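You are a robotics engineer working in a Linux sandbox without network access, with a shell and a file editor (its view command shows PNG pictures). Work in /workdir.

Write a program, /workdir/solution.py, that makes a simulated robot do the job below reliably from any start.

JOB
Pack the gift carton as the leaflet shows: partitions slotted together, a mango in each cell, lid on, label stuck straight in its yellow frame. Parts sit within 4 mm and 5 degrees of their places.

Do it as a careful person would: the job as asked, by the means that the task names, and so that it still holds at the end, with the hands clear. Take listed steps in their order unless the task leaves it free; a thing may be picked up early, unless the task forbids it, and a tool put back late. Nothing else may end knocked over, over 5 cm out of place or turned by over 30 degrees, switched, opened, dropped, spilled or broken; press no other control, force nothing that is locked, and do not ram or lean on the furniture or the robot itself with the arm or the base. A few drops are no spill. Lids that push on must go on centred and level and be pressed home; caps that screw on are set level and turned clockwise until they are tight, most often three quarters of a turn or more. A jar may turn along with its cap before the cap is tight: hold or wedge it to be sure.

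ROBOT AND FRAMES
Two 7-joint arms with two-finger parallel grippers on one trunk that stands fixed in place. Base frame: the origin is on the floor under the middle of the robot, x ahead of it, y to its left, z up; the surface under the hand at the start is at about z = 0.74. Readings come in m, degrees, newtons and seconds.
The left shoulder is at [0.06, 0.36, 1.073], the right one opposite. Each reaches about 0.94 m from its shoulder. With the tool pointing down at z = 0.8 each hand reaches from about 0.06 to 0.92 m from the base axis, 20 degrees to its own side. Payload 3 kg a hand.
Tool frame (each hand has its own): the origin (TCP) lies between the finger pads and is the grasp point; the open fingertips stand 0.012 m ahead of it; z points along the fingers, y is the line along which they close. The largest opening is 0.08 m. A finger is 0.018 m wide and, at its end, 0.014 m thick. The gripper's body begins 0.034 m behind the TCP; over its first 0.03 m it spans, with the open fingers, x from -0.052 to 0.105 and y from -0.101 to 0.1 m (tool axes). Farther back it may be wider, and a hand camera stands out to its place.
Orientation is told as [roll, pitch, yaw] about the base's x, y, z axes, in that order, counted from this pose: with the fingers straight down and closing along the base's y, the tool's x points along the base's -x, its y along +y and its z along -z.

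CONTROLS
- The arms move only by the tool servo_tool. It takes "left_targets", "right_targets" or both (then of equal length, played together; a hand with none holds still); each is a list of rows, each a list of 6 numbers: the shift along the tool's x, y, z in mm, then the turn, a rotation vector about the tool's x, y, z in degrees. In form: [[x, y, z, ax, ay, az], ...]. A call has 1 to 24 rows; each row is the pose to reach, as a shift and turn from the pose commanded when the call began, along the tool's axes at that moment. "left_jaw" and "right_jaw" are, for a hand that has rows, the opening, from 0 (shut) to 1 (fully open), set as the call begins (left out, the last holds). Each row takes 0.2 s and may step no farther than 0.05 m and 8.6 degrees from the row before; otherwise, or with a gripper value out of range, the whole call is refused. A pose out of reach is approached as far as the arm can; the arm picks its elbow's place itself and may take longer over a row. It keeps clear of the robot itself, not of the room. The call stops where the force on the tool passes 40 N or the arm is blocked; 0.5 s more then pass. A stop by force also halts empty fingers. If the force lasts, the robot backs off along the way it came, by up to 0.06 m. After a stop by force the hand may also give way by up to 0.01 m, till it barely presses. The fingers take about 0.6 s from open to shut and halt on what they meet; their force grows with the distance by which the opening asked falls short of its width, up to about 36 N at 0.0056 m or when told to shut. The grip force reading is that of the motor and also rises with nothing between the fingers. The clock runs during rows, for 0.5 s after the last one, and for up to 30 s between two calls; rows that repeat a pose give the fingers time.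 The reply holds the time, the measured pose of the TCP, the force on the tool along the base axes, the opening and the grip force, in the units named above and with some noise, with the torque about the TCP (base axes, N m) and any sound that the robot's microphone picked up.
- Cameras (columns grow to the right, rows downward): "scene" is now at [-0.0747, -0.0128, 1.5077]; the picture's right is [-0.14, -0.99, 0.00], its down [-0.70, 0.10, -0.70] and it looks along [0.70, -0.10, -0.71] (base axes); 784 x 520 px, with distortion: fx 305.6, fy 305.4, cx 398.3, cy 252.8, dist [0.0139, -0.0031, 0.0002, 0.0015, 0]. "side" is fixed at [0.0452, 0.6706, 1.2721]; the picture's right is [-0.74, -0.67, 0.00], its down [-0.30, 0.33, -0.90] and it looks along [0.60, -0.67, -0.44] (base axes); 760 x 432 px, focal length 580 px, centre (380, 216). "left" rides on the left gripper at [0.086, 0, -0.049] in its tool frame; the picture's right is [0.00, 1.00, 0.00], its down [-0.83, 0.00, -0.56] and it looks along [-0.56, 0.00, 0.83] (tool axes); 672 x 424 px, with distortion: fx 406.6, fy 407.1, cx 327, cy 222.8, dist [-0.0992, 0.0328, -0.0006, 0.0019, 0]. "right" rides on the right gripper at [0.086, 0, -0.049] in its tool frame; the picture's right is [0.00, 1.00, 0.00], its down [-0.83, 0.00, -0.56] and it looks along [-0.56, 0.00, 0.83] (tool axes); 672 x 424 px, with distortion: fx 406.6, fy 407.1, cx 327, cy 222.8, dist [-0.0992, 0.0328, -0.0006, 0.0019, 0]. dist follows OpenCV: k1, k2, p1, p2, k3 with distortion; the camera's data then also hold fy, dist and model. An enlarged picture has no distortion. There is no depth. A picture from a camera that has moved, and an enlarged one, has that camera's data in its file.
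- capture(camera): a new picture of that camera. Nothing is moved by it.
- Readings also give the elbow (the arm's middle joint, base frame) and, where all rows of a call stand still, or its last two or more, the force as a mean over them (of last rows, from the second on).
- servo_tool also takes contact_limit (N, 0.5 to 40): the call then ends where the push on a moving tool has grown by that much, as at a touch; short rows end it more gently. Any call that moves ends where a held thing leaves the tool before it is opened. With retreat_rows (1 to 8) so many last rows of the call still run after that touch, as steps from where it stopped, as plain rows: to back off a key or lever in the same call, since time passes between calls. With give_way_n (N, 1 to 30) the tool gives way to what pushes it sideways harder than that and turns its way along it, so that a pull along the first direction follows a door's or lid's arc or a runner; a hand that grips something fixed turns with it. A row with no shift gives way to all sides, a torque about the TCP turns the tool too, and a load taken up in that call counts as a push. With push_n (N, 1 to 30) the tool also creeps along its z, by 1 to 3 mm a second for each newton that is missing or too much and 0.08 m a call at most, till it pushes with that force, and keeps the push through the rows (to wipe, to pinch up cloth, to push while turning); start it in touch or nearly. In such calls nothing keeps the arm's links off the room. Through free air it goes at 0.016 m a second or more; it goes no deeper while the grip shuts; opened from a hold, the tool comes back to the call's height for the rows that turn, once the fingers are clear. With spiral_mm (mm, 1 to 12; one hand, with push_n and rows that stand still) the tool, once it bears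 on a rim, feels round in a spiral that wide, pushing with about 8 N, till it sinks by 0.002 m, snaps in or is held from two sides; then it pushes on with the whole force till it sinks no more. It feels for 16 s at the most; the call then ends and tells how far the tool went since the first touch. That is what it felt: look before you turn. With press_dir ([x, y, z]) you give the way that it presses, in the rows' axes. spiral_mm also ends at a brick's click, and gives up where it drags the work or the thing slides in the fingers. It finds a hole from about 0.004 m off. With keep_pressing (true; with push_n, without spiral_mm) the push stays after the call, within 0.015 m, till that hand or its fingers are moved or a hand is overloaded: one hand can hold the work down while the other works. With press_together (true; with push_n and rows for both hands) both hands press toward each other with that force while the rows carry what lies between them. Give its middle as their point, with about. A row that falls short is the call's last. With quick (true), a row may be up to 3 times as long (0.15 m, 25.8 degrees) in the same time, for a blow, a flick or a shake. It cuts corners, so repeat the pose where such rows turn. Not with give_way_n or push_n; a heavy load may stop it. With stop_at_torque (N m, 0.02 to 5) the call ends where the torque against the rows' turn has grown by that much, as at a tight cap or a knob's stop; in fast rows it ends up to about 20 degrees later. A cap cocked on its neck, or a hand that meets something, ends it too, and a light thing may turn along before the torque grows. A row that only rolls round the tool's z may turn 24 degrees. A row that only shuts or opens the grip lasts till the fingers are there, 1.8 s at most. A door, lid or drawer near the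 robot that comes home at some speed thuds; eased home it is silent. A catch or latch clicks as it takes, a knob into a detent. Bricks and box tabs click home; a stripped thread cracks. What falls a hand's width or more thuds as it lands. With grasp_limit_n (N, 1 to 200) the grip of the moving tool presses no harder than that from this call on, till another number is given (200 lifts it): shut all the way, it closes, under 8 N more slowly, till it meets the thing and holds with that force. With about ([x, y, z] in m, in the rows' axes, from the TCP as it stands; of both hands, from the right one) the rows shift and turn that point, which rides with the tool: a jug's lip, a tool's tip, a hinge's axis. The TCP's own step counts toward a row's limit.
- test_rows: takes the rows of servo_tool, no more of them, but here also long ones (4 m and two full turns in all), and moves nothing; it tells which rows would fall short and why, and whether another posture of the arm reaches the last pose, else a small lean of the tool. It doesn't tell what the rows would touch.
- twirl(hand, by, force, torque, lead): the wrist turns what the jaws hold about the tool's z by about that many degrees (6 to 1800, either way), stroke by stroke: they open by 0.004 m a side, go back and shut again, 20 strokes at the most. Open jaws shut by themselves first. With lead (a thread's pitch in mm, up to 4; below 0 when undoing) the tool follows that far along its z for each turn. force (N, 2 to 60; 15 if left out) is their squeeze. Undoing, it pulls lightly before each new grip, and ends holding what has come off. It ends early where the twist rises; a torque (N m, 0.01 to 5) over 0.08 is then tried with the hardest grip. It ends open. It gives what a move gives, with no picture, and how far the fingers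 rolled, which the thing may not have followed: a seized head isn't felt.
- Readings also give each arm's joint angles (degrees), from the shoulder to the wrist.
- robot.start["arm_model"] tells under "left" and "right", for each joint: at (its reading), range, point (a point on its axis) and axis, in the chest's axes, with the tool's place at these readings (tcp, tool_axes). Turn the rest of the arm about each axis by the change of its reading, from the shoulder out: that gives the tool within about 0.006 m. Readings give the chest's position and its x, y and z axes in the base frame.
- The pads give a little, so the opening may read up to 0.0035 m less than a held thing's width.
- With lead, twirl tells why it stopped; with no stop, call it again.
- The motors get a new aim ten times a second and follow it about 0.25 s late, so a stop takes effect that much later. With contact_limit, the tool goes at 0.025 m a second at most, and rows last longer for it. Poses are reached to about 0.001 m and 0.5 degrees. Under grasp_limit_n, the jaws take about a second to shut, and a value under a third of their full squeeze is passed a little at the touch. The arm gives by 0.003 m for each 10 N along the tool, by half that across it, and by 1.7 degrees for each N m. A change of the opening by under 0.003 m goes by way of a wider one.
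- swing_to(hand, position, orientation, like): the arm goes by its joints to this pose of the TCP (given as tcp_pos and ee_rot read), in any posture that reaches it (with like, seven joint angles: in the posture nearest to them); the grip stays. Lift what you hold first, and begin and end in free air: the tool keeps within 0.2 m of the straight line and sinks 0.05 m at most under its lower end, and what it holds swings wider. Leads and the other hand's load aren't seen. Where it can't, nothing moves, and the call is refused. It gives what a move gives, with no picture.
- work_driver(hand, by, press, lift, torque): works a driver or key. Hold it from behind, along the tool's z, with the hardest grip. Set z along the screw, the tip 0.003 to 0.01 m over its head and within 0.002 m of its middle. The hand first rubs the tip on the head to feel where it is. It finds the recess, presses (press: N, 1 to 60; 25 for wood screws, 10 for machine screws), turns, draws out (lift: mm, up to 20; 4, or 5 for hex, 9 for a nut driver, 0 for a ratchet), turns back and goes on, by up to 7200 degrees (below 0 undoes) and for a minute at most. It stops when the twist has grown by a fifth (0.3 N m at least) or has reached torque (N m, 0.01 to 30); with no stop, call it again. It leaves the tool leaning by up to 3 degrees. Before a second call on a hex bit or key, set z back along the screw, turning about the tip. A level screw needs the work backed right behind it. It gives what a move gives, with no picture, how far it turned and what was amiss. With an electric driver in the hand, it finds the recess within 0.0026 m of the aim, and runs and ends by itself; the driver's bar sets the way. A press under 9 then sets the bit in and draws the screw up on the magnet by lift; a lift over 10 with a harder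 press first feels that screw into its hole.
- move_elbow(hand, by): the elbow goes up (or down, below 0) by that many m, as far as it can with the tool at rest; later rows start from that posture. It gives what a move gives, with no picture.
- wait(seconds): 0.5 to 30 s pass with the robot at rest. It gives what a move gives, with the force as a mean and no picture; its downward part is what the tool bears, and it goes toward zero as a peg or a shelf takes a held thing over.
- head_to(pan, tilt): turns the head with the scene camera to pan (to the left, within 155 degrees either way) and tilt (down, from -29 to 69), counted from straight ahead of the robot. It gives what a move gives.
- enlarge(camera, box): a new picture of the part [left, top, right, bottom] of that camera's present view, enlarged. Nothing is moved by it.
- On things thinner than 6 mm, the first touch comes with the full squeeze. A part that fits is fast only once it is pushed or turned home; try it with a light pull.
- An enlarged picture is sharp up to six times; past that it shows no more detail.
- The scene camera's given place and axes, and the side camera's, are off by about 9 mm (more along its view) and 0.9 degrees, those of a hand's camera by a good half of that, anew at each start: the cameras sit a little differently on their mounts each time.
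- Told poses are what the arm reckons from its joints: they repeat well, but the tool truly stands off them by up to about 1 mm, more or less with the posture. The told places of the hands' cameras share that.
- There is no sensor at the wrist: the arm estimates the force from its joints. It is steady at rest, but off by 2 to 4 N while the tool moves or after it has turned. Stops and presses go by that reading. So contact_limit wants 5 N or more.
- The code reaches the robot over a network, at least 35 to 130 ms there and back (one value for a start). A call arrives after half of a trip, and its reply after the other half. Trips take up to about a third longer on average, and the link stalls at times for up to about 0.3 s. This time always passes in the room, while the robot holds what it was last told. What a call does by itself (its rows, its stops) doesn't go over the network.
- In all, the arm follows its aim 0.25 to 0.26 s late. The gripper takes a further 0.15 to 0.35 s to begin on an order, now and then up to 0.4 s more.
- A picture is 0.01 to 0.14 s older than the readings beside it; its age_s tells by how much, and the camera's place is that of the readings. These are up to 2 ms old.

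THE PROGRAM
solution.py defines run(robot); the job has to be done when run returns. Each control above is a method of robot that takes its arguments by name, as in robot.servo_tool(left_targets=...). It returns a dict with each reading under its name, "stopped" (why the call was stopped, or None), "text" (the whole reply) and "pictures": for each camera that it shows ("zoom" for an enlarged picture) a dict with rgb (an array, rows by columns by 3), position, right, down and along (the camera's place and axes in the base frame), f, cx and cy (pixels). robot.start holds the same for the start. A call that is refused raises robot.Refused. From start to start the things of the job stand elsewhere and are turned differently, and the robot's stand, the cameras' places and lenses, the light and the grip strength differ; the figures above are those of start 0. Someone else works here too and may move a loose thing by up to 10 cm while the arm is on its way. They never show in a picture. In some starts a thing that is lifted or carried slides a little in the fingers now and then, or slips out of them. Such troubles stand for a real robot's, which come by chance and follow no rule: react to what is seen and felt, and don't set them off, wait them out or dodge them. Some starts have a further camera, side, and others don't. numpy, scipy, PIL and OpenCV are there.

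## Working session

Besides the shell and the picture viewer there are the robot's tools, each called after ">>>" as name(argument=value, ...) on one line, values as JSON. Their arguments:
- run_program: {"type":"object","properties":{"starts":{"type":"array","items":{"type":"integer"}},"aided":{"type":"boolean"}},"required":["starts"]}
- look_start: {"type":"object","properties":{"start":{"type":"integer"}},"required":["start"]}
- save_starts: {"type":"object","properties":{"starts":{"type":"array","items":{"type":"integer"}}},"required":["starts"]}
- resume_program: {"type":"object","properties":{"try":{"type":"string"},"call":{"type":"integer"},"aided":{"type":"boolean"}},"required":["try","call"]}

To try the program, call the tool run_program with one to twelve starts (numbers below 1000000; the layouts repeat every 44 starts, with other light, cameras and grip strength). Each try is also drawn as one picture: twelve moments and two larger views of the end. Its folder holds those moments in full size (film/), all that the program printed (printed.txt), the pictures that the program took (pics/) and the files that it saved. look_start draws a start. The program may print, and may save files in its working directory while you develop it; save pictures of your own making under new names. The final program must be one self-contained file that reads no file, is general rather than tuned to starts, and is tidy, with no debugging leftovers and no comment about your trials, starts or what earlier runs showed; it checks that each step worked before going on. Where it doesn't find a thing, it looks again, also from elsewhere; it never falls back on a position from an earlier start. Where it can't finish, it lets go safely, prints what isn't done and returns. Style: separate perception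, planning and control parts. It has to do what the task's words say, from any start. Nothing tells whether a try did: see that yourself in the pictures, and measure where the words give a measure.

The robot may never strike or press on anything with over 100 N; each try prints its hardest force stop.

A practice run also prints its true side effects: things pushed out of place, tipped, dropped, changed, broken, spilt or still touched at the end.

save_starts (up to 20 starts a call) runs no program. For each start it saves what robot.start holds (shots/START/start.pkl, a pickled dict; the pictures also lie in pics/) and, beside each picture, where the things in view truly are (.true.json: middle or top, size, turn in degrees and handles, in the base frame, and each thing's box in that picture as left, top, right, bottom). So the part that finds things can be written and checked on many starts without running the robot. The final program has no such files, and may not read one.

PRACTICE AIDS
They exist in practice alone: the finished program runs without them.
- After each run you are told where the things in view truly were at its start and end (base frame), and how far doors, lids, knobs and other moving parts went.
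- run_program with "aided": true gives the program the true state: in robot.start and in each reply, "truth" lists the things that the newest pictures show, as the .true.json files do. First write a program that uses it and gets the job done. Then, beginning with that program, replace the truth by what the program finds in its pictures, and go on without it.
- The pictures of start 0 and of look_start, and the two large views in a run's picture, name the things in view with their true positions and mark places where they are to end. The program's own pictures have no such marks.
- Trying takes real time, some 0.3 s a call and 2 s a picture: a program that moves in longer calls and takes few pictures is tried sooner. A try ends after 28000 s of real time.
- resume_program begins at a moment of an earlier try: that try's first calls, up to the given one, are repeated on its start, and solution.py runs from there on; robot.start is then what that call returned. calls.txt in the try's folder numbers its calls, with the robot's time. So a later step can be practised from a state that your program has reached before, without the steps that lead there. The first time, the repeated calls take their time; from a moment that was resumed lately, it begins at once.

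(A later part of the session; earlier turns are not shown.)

```bash
cd /workdir; cat src/g_plan.py; cat dev/t34.py
```

```text
# ======================================================================================
# Planning
# ======================================================================================

POINTING_DOWN = np.diag([-1.0, 1.0, -1.0])
OUTWARD = {"left": 1, "right": -1}
REACH = 0.70            # the most that stretch() may be
WRIST_RANGE = 150       # either way from easy_yaw()
EASY_POSTURE = [0, -22, 0, 145, 0, 57, 0]      # joint angles
TRAVEL_Z = 0.945        # at this height a hand passes over the work, even with a drooping partition
MANGO_CARRY_Z = 0.875
LID_CARRY_Z = 0.915

# (yaw, offset along y, distance) of the looks at the carton that tell how a camera sits on its hand
CALIBRATION_LOOKS = ((50, 0, 0.35), (0, 0.1, 0.38), (0, -0.1, 0.38), (-45, 0, 0.36), (-90, 0, 0.33))

PARTITION_GRIP = (0.066, 0.008)     # from the gripped end and under the top edge
PARTITION_WIDTHS = (0.001, 0.005)   # what the opening may read with one between the fingers
PINCH_INSETS = (0.066, 0.055, 0.08, 0.04, 0.095, 0.11, 0.026, 0.014)    # from a fallen one's end, the best first
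SPAN_INSETS = (0.045, 0.035, 0.06, 0.025, 0.075, 0.014)
HANDOVER_POINT = np.array([0.52, 0.0, 1.02])
MANGO_GRIP_RISE = 0.008
MANGO_OPENING = 0.068
LABEL_OPENING = 0.04
LABEL_WIDTHS = (-math.inf, 0.004)   # it is too thin to show in the opening
LABEL_LEAN = -50        # of the fingers that pick the label; they then slope down toward the stand


def tool_at(point, yaw=0.0, lean=(0, 0, 0)):
    return Pose(np.array(point, float), turn(lean) @ turn(UP * yaw) @ POINTING_DOWN)


def lifted(pose, z):
    return pose._replace(at=at_height(pose.at, z))


def bearing(side, point):
    x, y, _ = point - SHOULDERS[side]
    return math.degrees(math.atan2(y, x))


def easy_yaw(side, point):
    """The tool's yaw in the middle of the wrist's range."""
    return bearing(side, point) - 45 * OUTWARD[side]


def yaw_and_lean(side, tool):
    """Undoes tool_at; the yaw is counted the way the wrist has to turn."""
    hinge = np.cross(tool.axes[:, 2], UP)
    lean = hinge / max(np.linalg.norm(hinge), 1e-9) * math.degrees(math.acos(np.clip(-tool.axes[2, 2], -1, 1)))
    yaw = Pose(tool.at, turn(-lean) @ tool.axes @ POINTING_DOWN).yaw
    middle = easy_yaw(side, tool.at)
    return middle + wrap(yaw - middle), lean


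def stretch(side, tool):
    """Distance from the shoulder to the wrist."""
    along = tool.axes[:, 2]
    flange = tool.at - 0.207 * along - SHOULDERS[side]
    return np.linalg.norm(flange - 0.088 * unit(flange - (flange @ along) * along))


def leaned(side, tool, pivot=None):
    """The tool leaning about pivot (else its TCP) just enough to be in reach."""
    pivot = np.zeros(3) if pivot is None else tool.local(pivot)
    hinge = unit(np.cross(tool.at - SHOULDERS[side], UP)) @ tool.axes
    options = [tool.nudged([0, 0, 0, *(hinge * angle)], pivot) for angle in range(31)]
    return next((option for option in options if stretch(side, option) <= REACH), options[-1])


def viewpoint(side, target, yaw, distance):
    """Tool pose from which the hand's camera sees the target, clear of the fingers."""
    tool = tool_at(target, yaw)
    return leaned(side, tool.shifted(-tool.axes @ (distance * np.array([-0.5, 0, 0.866]) + CAMERA_IN_TOOL)), target)


def parking(side):
    return tool_at([0.45, 0.5 * OUTWARD[side], 1.05])


def nearer_side(point):
    return min(SHOULDERS, key=lambda side: apart(point, SHOULDERS[side]))


def straight_path(side, start, goal, step):
    (yaw, lean), (last_yaw, last_lean) = yaw_and_lean(side, start), yaw_and_lean(side, goal)
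    count = max(1, math.ceil(np.linalg.norm(goal.at - start.at) / step),
                math.ceil((abs(last_yaw - yaw) + np.linalg.norm(last_lean - lean)) / 7.8))
    return [tool_at(start.at + (goal.at - start.at) * share, yaw + (last_yaw - yaw) * share,
                    lean + (last_lean - lean) * share) for share in np.arange(1, count + 1) / count]


def search_spots(near):
    """Points to look at: near, then the rest of the table from there outward."""
    grid = [np.array([x, y, near[2]]) for x in (0.44, 0.63, 0.82) for y in np.linspace(-0.6, 0.6, 7)]
    return [near] + sorted(grid, key=lambda spot: apart(spot, near))


def partition_seat(carton, offset, side):
    """Top of the two-slot partition (offset None) or of a cross one, x toward the hand's camera."""
    height = FLOOR_Z + PARTITION_HEIGHT - RIM_Z
    if offset is None:
        return carton.then(Pose.level([0, 0, height], 180))
    return carton.then(Pose.level([offset, 0, height], 90 * OUTWARD[side]))


def partition_length(offset):
    return TWO_SLOT if offset is None else ONE_SLOT


def partition_grip(partition, length, inset=PARTITION_GRIP[0]):
    return partition.then(tool_at([length / 2 - inset, 0, -PARTITION_GRIP[1]], 180))


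def sides_for_seat(carton, offset):
    """The left hand, which is nearer to the rack, and the right, or the right alone."""
    grip = partition_grip(partition_seat(carton, offset, "left"), partition_length(offset))
    return ["left", "right"] if stretch("left", grip) < REACH - 0.01 else ["right"]


def squaring_lane(rack):
    """Where a partition can stand on the bare board, between the rack and the carton."""
    return rack.then(Pose.level([0.03, 0.016, 0]))


def between_fingers(tool, partition):
    """The standing partition's pose in the tool's frame, once the pads have centred it."""
    x, _, z = tool.local(partition.at)
    return Pose(np.array([x, 0, z]), np.diag([1.0, -1.0, -1.0]))


def partition_entry(seat, length):
    """Poses of the partition: the near end dips in first and finds its wall, then the far end follows."""
    corner = np.array([length / 2, 0, -PARTITION_HEIGHT])
    steps = [(-4, 66, 2.5), (-4, 58, 2.5), (-4, 53, 2.5), (-1, 53, 2.5), (1.5, 53, 2.5), (1.3, 53, 1.2), (1, 53, 0),
             (0.5, 49, 0), (0.5, -4, 0)]
    return [seat.nudged([along, 0, up, 0, tilt, 0], corner) for along, up, tilt in steps]


def standing_walls(carton, seats, standing):
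    """Top edges of the carton, of the partitions at these seats, and of the (pose, length) ones in the rack."""
    corners = carton.point(np.array([[1, 1, 0], [1, -1, 0], [-1, -1, 0], [-1, 1, 0]]) * [*CARTON_SIZE, 0] / 2.02)
    seated = [(partition_seat(carton, offset, "left"), partition_length(offset)) for offset in seats]
    return np.array([*zip(corners, np.roll(corners, 1, 0)), *(long_edges(*card)[0] for card in seated + standing)])


def obstacle_tops(bench, walls, mangoes, rack):
    """Points on top of what a low hand may meet: walls, mangoes, the rack's pegs and the leaflet."""
    dome = unit(np.array(list(itertools.product(np.linspace(-1, 1, 7), np.linspace(-1, 1, 5), (0.2, 1)))))
    pegs = [rack.point([[x, y, PEG_HEIGHT - PARTITION_HEIGHT] for y in (0.008, -0.078)])
            for x in (PEG_OFFSET, -PEG_OFFSET)]
    leaflet = bench.point([[0.25, y, 0.1] for y in (-0.25, 0.25)])
    return np.vstack([*(np.linspace(*line, 60) for line in (*walls, *pegs, leaflet)),
                      *(mango.point(dome * [*MANGO_SIZE, MANGO_SIZE[1]] / 2) for mango in mangoes)])


def clearance(tool, opening, width, obstacles):
    """How near an upright gripper comes to the obstacles while it shuts from the opening to the width."""
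    x, y, z = tool.local(obstacles).T
    y = np.abs(y)
    thickness = 0.014 + 0.27 * (FINGERTIP - z)
    fingers = [np.abs(x) - 0.01, width / 2 - y, y - opening / 2 - thickness, z - FINGERTIP]
    body = [np.abs(x) - 0.034, y - 0.102, z + 0.034]
    camera = [np.abs(x - 0.07) - 0.036, y - 0.03, z + 0.034]
    return min(np.max(part, 0).min() for part in (fingers, body, camera))


def within_range(side, tool):
    return (stretch(side, tool) < REACH + 0.005
            and abs(yaw_and_lean(side, tool)[0] - easy_yaw(side, tool.at)) < WRIST_RANGE)


class Grab(NamedTuple):
    """A way to grip a fallen partition."""
    side: str
    tool: Pose
    opening: float
    width: float        # to which the fingers will shut
    partition: Pose     # x toward the end that is gripped
    inset: float        # from that end


def is_steep(partition):
    return abs(partition.axes[2, 1]) < math.sin(math.radians(50))


def grab_at(side, partition, length, inset, play):
    """A steep partition is pinched by its top; a flat one is spanned from edge to edge."""
    along, normal, up = partition.axes.T
    if is_steep(partition):
        across = unit(np.cross(UP, along))
        upright = Pose(partition.at, np.transpose([along, across, np.cross(along, across)]))
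        slant = (PARTITION_GRIP[1] + FINGERTIP) * (up @ across) / (up @ upright.axes[:, 2])
        tool = partition_grip(upright.shifted(-across * slant / 2), length, inset)
        return Grab(side, tool, abs(slant) + PARTITION_THICKNESS + 2 * play, 0.0, partition, inset)
    edges = partition.point([[length / 2 - inset, 0, z] for z in (0, -PARTITION_HEIGHT)])
    tool = tool_at(at_height(edges.mean(0), edges[:, 2].min() + FINGERTIP - 0.005), partition.yaw + 180)
    width = np.ptp(tool.local(edges)[:, 1])
    return Grab(side, tool, width + 2 * play, width, partition, inset)


def best_grab(sides, partition, length, obstacles):
    """The grab with the most room round it, or None."""
    def room(grab):
        return min(clearance(grab.tool, grab.opening, grab.width, obstacles), 0.006) + (grab.opening - grab.width) / 2

    if is_steep(partition) and partition.axes[2, 2] < 0:
        return None
    insets = PINCH_INSETS if is_steep(partition) else SPAN_INSETS
    grabs = [grab_at(side, partition.nudged([0, 0, 0, 0, 0, flip]), length, inset, play)
             for side in sides for inset in insets for flip in (0, 180) for play in (0.008, 0.005)]
    grabs = [grab for grab in grabs if within_range(grab.side, grab.tool)
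             and clearance(grab.tool, grab.opening, grab.width, obstacles) > 0.002]
    return max(grabs, key=lambda grab: (grab.side == sides[0], round(room(grab), 3)), default=None)


def best_shove(partition, length, obstacles, homeward):
    """(left tool pose, shift) that slides a hemmed-in partition lengthwise, toward the robot or away; or None.

    Shut fingers push a partition that rises high by its end, and drag a low one by pressing on it.
    """
    if (partition.axes[0, 0] > 0) == homeward:
        partition = partition.nudged([0, 0, 0, 0, 0, 180])
    way, across, _ = turn(UP * partition.yaw).T
    shift = way * (0.08 if homeward else 0.05)
    low, high = sorted(long_edges(partition, length), key=lambda edge: edge[0, 2])
    tools = []
    for share, (yaw, back, overlap) in itertools.product((0.55, 0.7, 0.4), ((90, 26, 7), (-90, 26, 7), (180, 17, 11))):
        line = low + share * (high - low)
        if high[0, 2] > BOARD_Z + 0.028:
            tips = [line[0] + (across * aside - way * back - UP * 3) / 1000 for aside in (0, overlap, -overlap)]
        else:
            tips = [line.mean(0) - way * aside for aside in (0, 0.02, -0.02)]
        tools += [leaned("left", tool_at(tip + UP * FINGERTIP, partition.yaw + yaw)) for tip in tips]

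    def room(tool):
        return min(0.003, *(clearance(tool.shifted(shift * share), 0, 0, obstacles) for share in (0, 0.5, 1)))

    tool = max((tool for tool in tools if within_range("left", tool)), key=room, default=None)
    return (tool, shift) if tool and room(tool) > 0 else None


def handover(grab, held, length):
    """Tool poses of the hand that spans a partition and of the one that is to pinch it, and the pinch's inset.

    The two lean equally toward each other, each with its camera at an end of the partition.
    """
    giver = held.inverse()
    back = unit(giver.axes[:, 2] * [0, -1, -1])
    up, left = unit(back + UP), unit(back - UP) * OUTWARD[grab.side]
    partition = Pose(HANDOVER_POINT, np.array([np.cross(left, up), left, up]))
    inset = min(PARTITION_GRIP[0], length - grab.inset - 0.125)
    return partition.then(giver), partition_grip(partition.nudged([0, 0, 0, 0, 0, 180]), length, inset), inset


def cell_pose(carton, cell):
    """Where a mango's middle belongs."""
    return carton.then(Pose.level([*cell, FLOOR_Z + MANGO_RISE - RIM_Z]))


def wall_tops(carton):
    """Points along the top edges of the seated partitions."""
    return np.vstack([partition_seat(carton, offset, "left").point(np.linspace(-0.11 * X, 0.11 * X, 110))
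                      for offset in SEATS])


def beside_carton(carton, point, margin):
    return bool(np.all(np.abs(carton.local(point)[:2]) < np.divide(CARTON_SIZE, 2) + margin))


def lies_in_cell(mango, carton):
    return beside_carton(carton, mango.at, -0.01) and mango.at[2] < FLOOR_Z + MANGO_RISE + 0.008


def mango_grip(side, mango, carton):
    """Where there is room, the hand faces so that the stem will point the leaflet's way."""
    point = mango.at + UP * MANGO_GRIP_RISE
    if beside_carton(carton, point, 0.105):
        point[2] = max(point[2], RIM_Z - 0.032)     # the gripper's body stays over the rim
    wanted = mango.yaw + (0 if side == "left" else 180)

    def has_room(yaw):
        camera = tool_at(point, yaw).point(CAMERA_IN_TOOL)
        return (abs(wrap(yaw - easy_yaw(side, point))) < WRIST_RANGE and carton.local(camera)[0] < 0.22
                and (point[2] > RIM_Z or not beside_carton(carton, camera, 0.03)))

    yaw = next(filter(has_room, (wanted, wanted + 180)), facing_yaw(side, mango))
    return leaned(side, tool_at(point, yaw))


def against_carton(grip, carton):
    """Whether the fingers would meet the carton's wall from outside at this grip on a mango."""
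    rim = np.vstack([np.linspace(*line, 120) for line in standing_walls(carton, [], [])])
    return not beside_carton(carton, grip.at, 0) and clearance(grip, MANGO_OPENING, 0.05, rim) < 0


def mango_roll(side, middle, yaw, way):
    """(tool pose, shift) for shut fingers on top of a mango; it rolls about half as far as they go."""
    return leaned(side, tool_at(middle + UP * (MANGO_RISE + FINGERTIP) - 0.4 * way, yaw)), 2.2 * way


def way_off_carton(mango, carton):
    """A short roll that takes a mango away from the carton."""
    at, half = carton.local(mango.at), np.array([*CARTON_SIZE, 0]) / 2
    outward = carton.axes @ (at - np.clip(at, -half, half))
    return mango.axes[:, 1] * math.copysign(0.018, outward @ mango.axes[:, 1])


def facing_yaw(side, thing):
    """The tool's yaw along the thing's x, either way round, that has the camera on the robot's side."""
    middle = bearing(side, thing.at) - 30 * OUTWARD[side]
    return middle + wrap(thing.yaw - middle, 180)


def mango_release(side, carton, cell, stem_ahead=True):
    """The fingers do not fit into a cell beside a mango, so they open just over its walls."""
    walls = RIM_Z if cell[0] else FLOOR_Z + PARTITION_HEIGHT
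    place = cell_pose(carton, cell).point(Y * (-MANGO_CENTROID if stem_ahead else MANGO_CENTROID))
    return tool_at(at_height(place, walls + FINGERTIP + 0.0015), carton.yaw - 90 * OUTWARD[side])


def side_for_cell(carton, cell):
    """The left hand, which is nearer to the mangoes, unless it has to stretch too far."""
    return min(SHOULDERS, key=lambda side: max(REACH, stretch(side, mango_release(side, carton, cell))))


def leaned_over_walls(side, tool):
    tool = leaned(side, tool)
    return tool.shifted(UP * FULL_OPENING / 2 * abs(tool.axes[2, 1]))


def handover_spots(carton):
    """Patches of table in front of the board that both hands reach."""
    return [Pose.level(at_height(carton.point([-0.24, y, 0]), TABLE_Z), carton.yaw) for y in (0, 0.08, -0.08)]


def lid_seat(carton):
    return carton.shifted(UP * (CLOSED_Z - RIM_Z))


def lid_rest(carton):
    """A free place for the lid, square to the carton."""
    return level_at(carton.then(Pose.level([-0.07, -0.3, 0])), BOARD_Z + LID_DEPTH)


def wrist_strain(side, grip, lid, goal):
    """How far the wrist gets from the middle of its range in bringing the lid to the goal."""
    return max(abs(yaw_and_lean(side, tool)[0] - easy_yaw(side, tool.at))
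               for tool in (grip, goal.then(lid.inverse().then(grip))))


def lid_grip(side, lid, goal):
    """Across the handle, facing so that the wrist has the range to turn the lid straight."""
    return min((lid.then(tool_at(UP * HANDLE_RISE, yaw)) for yaw in (90, -90)),
               key=lambda grip: wrist_strain(side, grip, lid, goal))


def lid_needs_two_turns(side, lid, goal):
    return wrist_strain(side, lid_grip(side, lid, goal), lid, goal) > WRIST_RANGE + 5


def lid_entry(seat):
    """Poses of the lid: one corner dips first and hooks over the carton's, then the lid is laid level."""
    corner = np.array([LID_SIZE[0] / 2, -LID_SIZE[1] / 2, -LID_DEPTH])
    steps = [(4, 34, 4), (4, 26, 4), (4, 19, 4), (1, 19, 4), (-1.2, 19, 4), (-1.2, 19, 2), (-1.2, 19, 0), (-0.6, 15, 0)]
    return [seat.nudged([out, -out, up, tilt * 0.7, tilt * 0.7, 0], corner) for out, up, tilt in steps]


def holding_label(frame, pinch, y, z, lean):
    """Tool pose that has the pinched label's fold at (y, z) mm from its far end's place.

    The frame is that of the label's place; the poses for the other end are mirror images.
    """
    frame = frame.mirrored(pinch.end).then(Pose.level([pinch.aside, -LABEL_SIZE[1] / 2, 0]))
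    tips = frame.then(tool_at(np.array([0, y, z]) / 1000, 0, X * lean)).then(Pose.level(UP * (LABEL_FOLD - pinch.free)))
    return tips.nudged([0, 0, 0, 0, -pinch.skew, 0]).then(Pose.level(-UP * FINGERTIP)).mirrored(pinch.end)


def label_grip(label, pinch, back):
    """Tool pose that has the label's end bent up at its fold, drawn back along the fingers by so much."""
    return holding_label(label, pinch._replace(free=pinch.free + back), 1000 * LABEL_FOLD, 0, LABEL_LEAN)


def label_lead(opening):
    """The label's end clings to the lower finger as that lifts it; till they shut, the fingers lead by this much."""
    end = LABEL_SIZE[1] - LABEL_FOLD
    return end - max(math.sqrt(end ** 2 - (opening / 2) ** 2), end * math.sin(math.radians(-LABEL_LEAN)))


def label_pick(label, pinch):
    """(opening, tool pose) pairs that bend the end up without pushing the label along its stand."""
    return [(opening, label_grip(label, pinch, -label_lead(opening)))
            for opening in (LABEL_OPENING, 0.026, 0.021, 0.015, 0.007)]


def plan_pinch(side, label, slid):
    """At the end that hangs over more, once the label has slid that far along its stand; skewed to be in reach."""
    overhang, end = max((LABEL_OVERHANGS[0] + slid, 1), (LABEL_OVERHANGS[1] - slid, -1))
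    short_of_stand = (LABEL_SIZE[1] - LABEL_FOLD - overhang) * math.sin(math.radians(-LABEL_LEAN)) + 0.004
    free = LABEL_FOLD + label_lead(LABEL_OPENING) + max(0.003, short_of_stand)
    pinches = [Pinch(end, free + 0.00015 * skew, 0.0, skew) for skew in range(21)]
    return next((pinch for pinch in pinches if stretch(side, label_grip(label, pinch, 0.025)) < REACH), pinches[-1])


def label_showing(lid):
    """Tool pose that turns a face of the held label up, over a dark part of the lid."""
    return tool_at(lid.point([FRAME_OFFSET, 0, 0.19]), 0, X * 55)


def label_roll_on(place, pinch):
    """Tool poses: the free edge is set down on its line, and the label is rolled on from there."""
    steps = [(18.5, 44, -25), (28, 37.7, -25), (38, 27.4, -25), (41, 20.5, -22), (43.8, 14.2, -18), (45.5, 8, -12),
             (46, 5, -6), (46.2, 4, 0)]
    return [holding_label(place, pinch, *step) for step in steps]


def lies_within(miss, tolerance):
    """Whether the label was seen that near its place; a degree counts as 0.7 mm."""
    return bool(miss) and max(np.linalg.norm(miss.at), abs(miss.yaw) * 0.0007) < tolerance


def steered(place, miss, pinch):
    """The place to aim at so that most of the miss is made up for."""
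    return place.nudged(-0.8 * np.r_[1000 * miss.at, 0, 0, miss.yaw] * [1, pinch.end, 0, 0, 0, pinch.end])


def label_release(place, pinch):
    """(opening, tool pose) pairs: one finger draws away from under the end, then the other comes down on it."""
    held = label_roll_on(place, pinch)[-1]
    drop = pinch.free - LABEL_FOLD + 0.0025 - 0.00016 * abs(pinch.skew)
    return [(opening, held.shifted(place.axes[:, 1] * pinch.end * opening / 2 - UP * drop * share))
            for opening, share in ((0.011, 0), (0.017, 0), (0.023, 0.2), (0.028, 0.65), (0.034, 1))]


def label_presses(label):
    return [label.then(tool_at([x, y, FINGERTIP])) for y, xs in ((0, (-1, 1)), (-0.021, (1, -1)), (0.021, (-1, 1)))
            for x in np.multiply(xs, 0.011)]
from t33 import *
WAYS=np.array([turn(UP*a)[:2,0] for a in range(0,360,10)])
def reach_seen(view,cell):
    step, half = 0.0005, (0.04, 0.058)
    top = np.nan_to_num(view.overhead(view.rgb, cell.shifted(UP*.008), half, step))
    white = np.pad(is_grey(top) & (top[..., BLUE] > 0.45 * np.percentile(top[..., BLUE], 90)), 16).astype(np.uint8)
    disc=lambda n: cv2.getStructuringElement(cv2.MORPH_ELLIPSE,(n,n))
    net = cv2.morphologyEx(cv2.morphologyEx(white,cv2.MORPH_CLOSE,disc(15)),cv2.MORPH_OPEN,disc(21))[16:-16,16:-16]
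    pieces,count=ndimage.label(net)
    if not count: return None
    net=pieces==np.argmax(np.bincount(pieces.ravel())[1:])+1
    return ((np.argwhere(net)*step-half)@WAYS.T).max(0)
def barrel(p):
    s1,s2,r1,r0,r2,z1,z2,low=p; s=np.linspace(s1,s2,9); r=np.polyval(np.polyfit([s1,0,s2],[r1,r0,r2],2),s); z=np.linspace(z1,z2,9)
    a=np.radians(np.linspace(-low,180+low,21))
    return np.stack([s[:,None]+0*a,r[:,None]*np.cos(a),z[:,None]+r[:,None]*np.sin(a)],-1).reshape(-1,3)/1000
def reach_model(view,cell,pts,x,y,yaw,stem):
    eye=cell.local(view.camera.at); q=Pose.level([x/1000,y/1000,0],yaw-90*stem).point(pts)
    q=eye+(q-eye)*((.008-eye[2])/(q[:,2:]-eye[2]))
    return (q[:,:2]@WAYS.T).max(0)
S=[(d['v'],cell_pose(d['c'],cell),t,cell) for d in D for cell,t in truth(d).items()]
S=[(*s,reach_seen(s[0],s[1])) for s in S]; S=[s for s in S if s[-1] is not None]
def res(p): 
    pts=barrel(p); return np.concatenate([(reach_model(v,c,pts,*t)-seen)*1000 for v,c,t,_,seen in S[::3]])
f=least_squares(res,[-28,30,21,28,23,0,0,20],loss='soft_l1'); print(len(S),f.x,np.std(f.fun)); print(f.fun.reshape(-1,36).mean(0).round(1))
pts=barrel(f.x); good=[]
def fit(view,cell):
    seen=reach_seen(view,cell)
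    if seen is None: return None
    fs=[least_squares(lambda c:(reach_model(view,cell,pts,*c[:3],stem)-seen)*1000+c[3],np.zeros(4),loss='soft_l1',f_scale=.7) for stem in (1,-1)]
    b=min(fs,key=lambda f:f.cost); good.append((b.cost,b.x[3],fs[0].cost-fs[1].cost)); return b.x[:3]
A,E=evaluate(fit); G=np.array(good); print(np.percentile(G,[0,1,50,99,100],axis=0))
for k in np.argsort(-abs(E[:,2]))[:6]: print(A[k],G[k])
```

```bash
cd /workdir; cat src/b_vision.py | sed -n 1,110p; cat dev/t33.py; cat dev/log.py; cat dev/x_all.py; cat dev/ed.py; cat dev/lib.py; cat dev/t31.py
```

```text
# ======================================================================================
# Perception: pictures, edges and rectangles
# ======================================================================================

class View:
    """A picture and its camera; mount (mm, degrees) corrects the camera's told place."""

    def __init__(self, picture, mount=np.zeros(6)):
        self.rgb = np.asarray(picture["rgb"], np.float32)
        left, _, right = np.linalg.svd(
            np.array([picture["right"], picture["down"], picture["along"]], float).T)
        self.told = Pose(np.array(picture["position"], float), left @ right)
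        self.camera = self.told.nudged(mount)
        self.focal = np.array([picture["f"], picture.get("fy", picture["f"])], float)
        self.centre = np.array([picture["cx"], picture["cy"]], float)
        self.distortion = np.array(picture.get("dist", np.zeros(5)), float)

    def mounted(self, mount):
        other = copy.copy(self)
        other.camera = self.told.nudged(mount)
        return other

    def project(self, points):
        """Pixels of base-frame points; those far outside the view land off the picture."""
        local = self.camera.local(points)
        x, y = np.moveaxis(np.clip(local[..., :2] / np.maximum(local[..., 2:], 1e-4), -1.2, 1.2), -1, 0)
        k1, k2, p1, p2, k3 = self.distortion
        r2 = x * x + y * y
        radial = 1 + r2 * (k1 + r2 * (k2 + r2 * k3))
        bent = np.stack([x * radial + 2 * p1 * x * y + p2 * (r2 + 2 * x * x),
                         y * radial + 2 * p2 * x * y + p1 * (r2 + 2 * y * y)], -1)
        return bent * self.focal + self.centre

    def on_level(self, point, z):
        """Where the line of sight through a point meets the height z."""
        sight = point - self.camera.at
        return self.camera.at + sight * (z - self.camera.at[2]) / sight[2]

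    def overhead(self, image, pose, half, cell):
        """The image redrawn on the pose's xy plane (rows along x); unseen cells are NaN."""
        xs, ys = (cell * np.arange(-round(h / cell), round(h / cell) + 1) for h in half)
        grid = np.stack([*np.meshgrid(xs, ys, indexing="ij"), np.zeros((len(xs), len(ys)))], -1)
        return sample(image, self.project(pose.point(grid)))

    @property
    def red(self):
        """Card and paper are much redder than the green print and the dark board."""
        return np.ascontiguousarray(self.rgb[..., RED])


def sample(image, pixels):
    pixels = pixels.astype(np.float32)
    return cv2.remap(image, pixels[..., 0], pixels[..., 1], cv2.INTER_LINEAR,
                     borderMode=cv2.BORDER_CONSTANT, borderValue=(math.nan,) * 3)


class Outline(NamedTuple):
    """Points on a thing's straight edges, in its own frame.

    With no line_width the edges are steps, brighter inside than outside; else they are
    the middles of bright lines of that width.
    """
    points: np.ndarray
    along: np.ndarray
    outward: np.ndarray
    line_width: float = 0.0
    channel: int = RED

    @classmethod
    def of(cls, edges, spacing, line_width=0.0, channel=RED):
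        """From (start, end, outward) triples."""
        rows = []
        for start, end, outward in np.array(edges, float):
            count = max(3, round(np.linalg.norm(end - start) / spacing))
            rows += [(start + (end - start) * share, unit(end - start), outward)
                     for share in np.linspace(0, 1, count + 2)[1:-1]]
        return cls(*np.moveaxis(np.array(rows), 1, 0), line_width, channel)

    @classmethod
    def rectangle(cls, size, spacing, line_width=0.0, middle=(0.0, 0.0, 0.0)):
        half = np.array([*size, 0.0]) / 2
        return cls.of([(middle + (out - side) * half, middle + (out + side) * half, out)
                       for out, side in ((X, Y), (-X, Y), (Y, X), (-Y, X))], spacing, line_width)

    def only(self, keep):
        return self._replace(points=self.points[keep], along=self.along[keep], outward=self.outward[keep])


def trace_edges(view, outline, pose, reach):
    """Looks for the outline within reach pixels of where the pose puts it.

    Returns the pixels found, the edges' normals there, and masks of the points that are
    in the picture and of those at which an edge shows.
    """
    pixels = view.project(pose.point(outline.points))
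    along = unit(view.project(pose.point(outline.points + 0.0005 * outline.along)) - pixels + 1e-9)
    normals = along[:, ::-1] * [1, -1]
    per_mm = np.sum((view.project(pose.point(outline.points + 0.001 * outline.outward)) - pixels) * normals, 1)
    normals *= np.where(per_mm < 0, -1, 1)[:, None]
    blur = max(1.0, 400 * outline.line_width * np.median(np.abs(per_mm)))
    steps = np.arange(-2 * round(reach + 3 * blur), 2 * round(reach + 3 * blur) + 1) / 2
    strip = pixels[:, None] + normals[:, None] * steps[:, None]
    image = np.ascontiguousarray(view.rgb[..., outline.channel])
    profile = np.mean([sample(image, strip + k * along[:, None]) for k in (-2, -1, 0, 1, 2)], 0)
    in_view = np.isfinite(profile).all(1)
    profile = np.nan_to_num(profile)
    order = 2 if outline.line_width else 1
    response = -ndimage.gaussian_filter1d(profile, 2 * blur, order=order, mode="nearest") * (2 * blur) ** order
    best = np.argmax(response * np.clip(1.5 - np.abs(steps) / reach, 0, 1) * (np.abs(steps) <= reach), 1)
from lib import *
D=pickle.load(open('/workdir/dev/cells.pkl','rb'))
for d in D: d['pic']['rgb']=cv2.imdecode(d['pic']['rgb'],1); d['v']=View(d['pic'],d['mount']); d['c']=Pose(*d['c'])
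def truth(d):
    c=Pose.level(d['two']['centre'],wrap(d['two']['yaw'],180)); out={}
    for t in d['ms']:
        p=c.local(t['centre'])[:2]; cell=min(CELLS,key=lambda k:np.hypot(*(p-k)))
        if t['centre'][2]<.781: out[cell]=np.r_[(p-cell)*1000,wrap(t['yaw']-c.yaw+90,180),np.sign(-t['yaw'])]
    return out
def evaluate(f,verbose=True):
    rows=[]
    for d in D:
        for cell,t in truth(d).items():
            m=f(d['v'],cell_pose(d['c'],cell)); rows.append((*cell,*t,*(m if m is not None else [np.nan]*3),d['s'],d['cam']=='left'))
    A=np.array(rows); E=A[:,6:9]-A[:,2:5]; print(len(A),'none',np.isnan(E[:,0]).sum(),'rms',np.sqrt(np.nanmean(E**2,0)),'p99',np.nanpercentile(abs(E),99,axis=0))
    if verbose:
      for cell in CELLS:
        for stem in (1,-1):
            k=(A[:,0]==cell[0])&(A[:,1]==cell[1])&(A[:,5]==stem)&(A[:,10]>0)
            if k.sum()>3: print(cell,stem,k.sum(),np.nanmean(E[k],0),np.nanstd(E[k],0))
    return A,E
def net_pose(view, cell, rise=MANGO_RISE/3):
    step, half = 0.001, (0.04, 0.052)
    top = np.nan_to_num(view.overhead(view.rgb, cell.shifted(UP * rise), half, step))
    white = np.pad(is_grey(top) & (top[..., BLUE] > 0.45 * np.percentile(top[..., BLUE], 90)), 8)
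    net = ndimage.binary_opening(ndimage.binary_closing(white, iterations=4), iterations=5)[8:-8, 8:-8]
    if not net.any(): return None
    m=cv2.moments(net.T.astype(np.uint8)); return m['m10']/m['m00']-40,m['m01']/m['m00']-52,wrap(math.degrees(math.atan2(2*m['mu11'],m['mu20']-m['mu02']))/2-90,180)
if __name__=='__main__':
    evaluate(net_pose)
    ims=[]
    for d in [d for d in D if d['s'] in (153,158,160)][::3]:
        ims.append(np.nan_to_num(d['v'].overhead(d['v'].rgb,d['c'].shifted(UP*(FLOOR_Z+MANGO_RISE+.008-RIM_Z)),(.13,.125),.0006)).astype(np.uint8))
    show(ims,3,1)


# ---- dev logging ----
import pickle, sys as _sys
class _Spy:
    def __init__(s, robot):
        s.robot = robot; s.start = robot.start; s.Refused = robot.Refused; s.log = []; s.pics = []; s.last = robot.start; s.note('start', robot.start)
    def where(s):
        f = _sys._getframe(); out = []
        while f:
            if f.f_code.co_filename == _Spy.where.__code__.co_filename and f.f_code.co_name not in ('where', 'call', 'run', 'attempt', 'persist', '<lambda>', 'servo', 'follow', 'trace'): out.append(f.f_code.co_name)
            f = f.f_back
        return '/'.join(out[::-1])
    def note(s, tag, r): s.log.append((tag, {k: v for k, v in r.items() if k not in ('pictures', 'arm_model')}))
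    def __getattr__(s, name):
        def call(**kw):
            r = getattr(s.robot, name)(**kw); tag = s.where(); s.note(tag, r)
            if name == 'capture':
                cam = kw['camera']; p = dict(r['pictures'][cam]); p['rgb'] = cv2.imencode('.png', p['rgb'])[1]; h = s.packer.hands[cam]
                s.pics.append(dict(tag=tag, cam=cam, pic=p, p=h.tool.at, R=h.tool.axes, w=h.width, truth=r.get('truth', []), mount=h.mount, call=len(s.log) - 1, carton=s.packer.carton and tuple(s.packer.carton)))
            return r
        return call
def run(robot):
    spy = _Spy(robot); spy.packer = Packer(spy)
    try: _main(spy.packer)
    finally:
        pickle.dump(spy.log, open('log.pkl', 'wb')); pickle.dump(spy.pics, open('pics.pkl', 'wb'))
def _main(packer): packer.run()
def _watch(packer):
    global locate_landed_label, locate_held_label
    L, H = locate_landed_label, locate_held_label
    def locate_landed_label(*a):
        m = L(*a); print(m and (*(m.at[:2]*1000).round(1).tolist(), round(m.yaw, 1)), end=' '); return m
    def locate_held_label(*a):
        p = H(*a); print('pinch', a[2].end, a[2].skew, p and np.round([p.free*1000, p.aside*1000, p.skew], 1)); return p
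def _main(packer):
    _watch(packer); packer.run()
def sub(f,a,b):
    f='/workdir/src/'+f; s=open(f).read(); assert s.count(a)==1,(f,a,s.count(a)); open(f,'w').write(s.replace(a,b))
def between(f,a,b,new):
    f='/workdir/src/'+f; s=open(f).read(); assert s.count(a)==1,(f,a,s.count(a)); i=s.index(a); j=s.index(b,i+1) if b else len(s); open(f,'w').write(s[:i]+new+s[j:])
import sys,time,glob; sys.path.insert(0,'/workdir/dev')
from data import *
for f in sorted(glob.glob('/workdir/src/[a-g]_*.py')): exec(compile(open(f).read(),f,'exec'))
np.set_printoptions(precision=2,suppress=True,linewidth=200)
M=pickle.load(open('/workdir/dev/mounts.pkl','rb'))
def V(s,e): return View(e['pic'],M.get((s,e['cam']),np.zeros(6)))
def run_dir(n,s): return glob.glob(f'/workdir/runs/{n:03d}_start{s}')[0]
def P_(n,s,tag=''):
    out=[e for e in pickle.load(open(run_dir(n,s)+'/pics.pkl','rb')) if tag in e['tag']]
    for e in out: e['pic']['rgb']=cv2.imdecode(e['pic']['rgb'],1); e['v']=View(e['pic'],e['mount'])
    return out
def L_(n,s): return pickle.load(open(run_dir(n,s)+'/log.pkl','rb'))
from lib import *
n=int(sys.argv[1]); rows=[]
def cart(r,last):
    t=[t for t in r['truth'] if t['name']=='two-slot partition']
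    return Pose.level(t[0]['centre'],wrap(t[0]['yaw'],180)) if t else last
def off(c,t):
    p=c.local(t['centre'])[:2]; cell=min(CELLS,key=lambda k:np.hypot(*(p-k))); return cell,((p-cell)*1000).round().astype(int),round(wrap(t['yaw']-c.yaw+90,180))
for s in map(int,sys.argv[2].split(',')):
    L=L_(n,s); c=None; fin=[r for t,r in L if 'truth' in r and 'close_lid' in t] or [[r for t,r in L if 'truth' in r][-1]]
    for i,(tag,r) in enumerate(L):
        if tag.endswith('pack_mango/release'):
            pre=L[i-1][1]; side='left' if pre['left_tcp_pos'][2]<.85 else 'right'; p=np.array(pre[side+'_tcp_pos']); c=cart(r,c)
            near=lambda r:min([t for t in r['truth'] if 'mango' in t['name']],key=lambda t:apart(t['centre'],p))
            a=near(pre); post=[x for t,x in L[i+1:i+4] if 'truth' in x][-1]; b=off(cart(post,c),near(post)); e=off(cart(fin[0],c),near(fin[0])); rot=pre[side+'_ee_rot']
            rows.append((s,i,side[0],b[0],'lean',round(rot[0]),round(rot[1]),'held',*off(c,a)[1:],'t',a['tilt'],'z',a['centre'][2],'stem',round(a['yaw']),'-> ',*b[1:],'end',*e[1:]))
for r in rows:
    if np.hypot(*r[-2])>3.5 or abs(r[-1])>4 or np.hypot(*r[-5])>3.5 or len(sys.argv)>3: print(*r)
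A=np.array([[*r[8],r[9],*r[-5],r[-4],*r[-2],r[-1]] for r in rows]); print(len(rows),A.mean(0),A.std(0))
```

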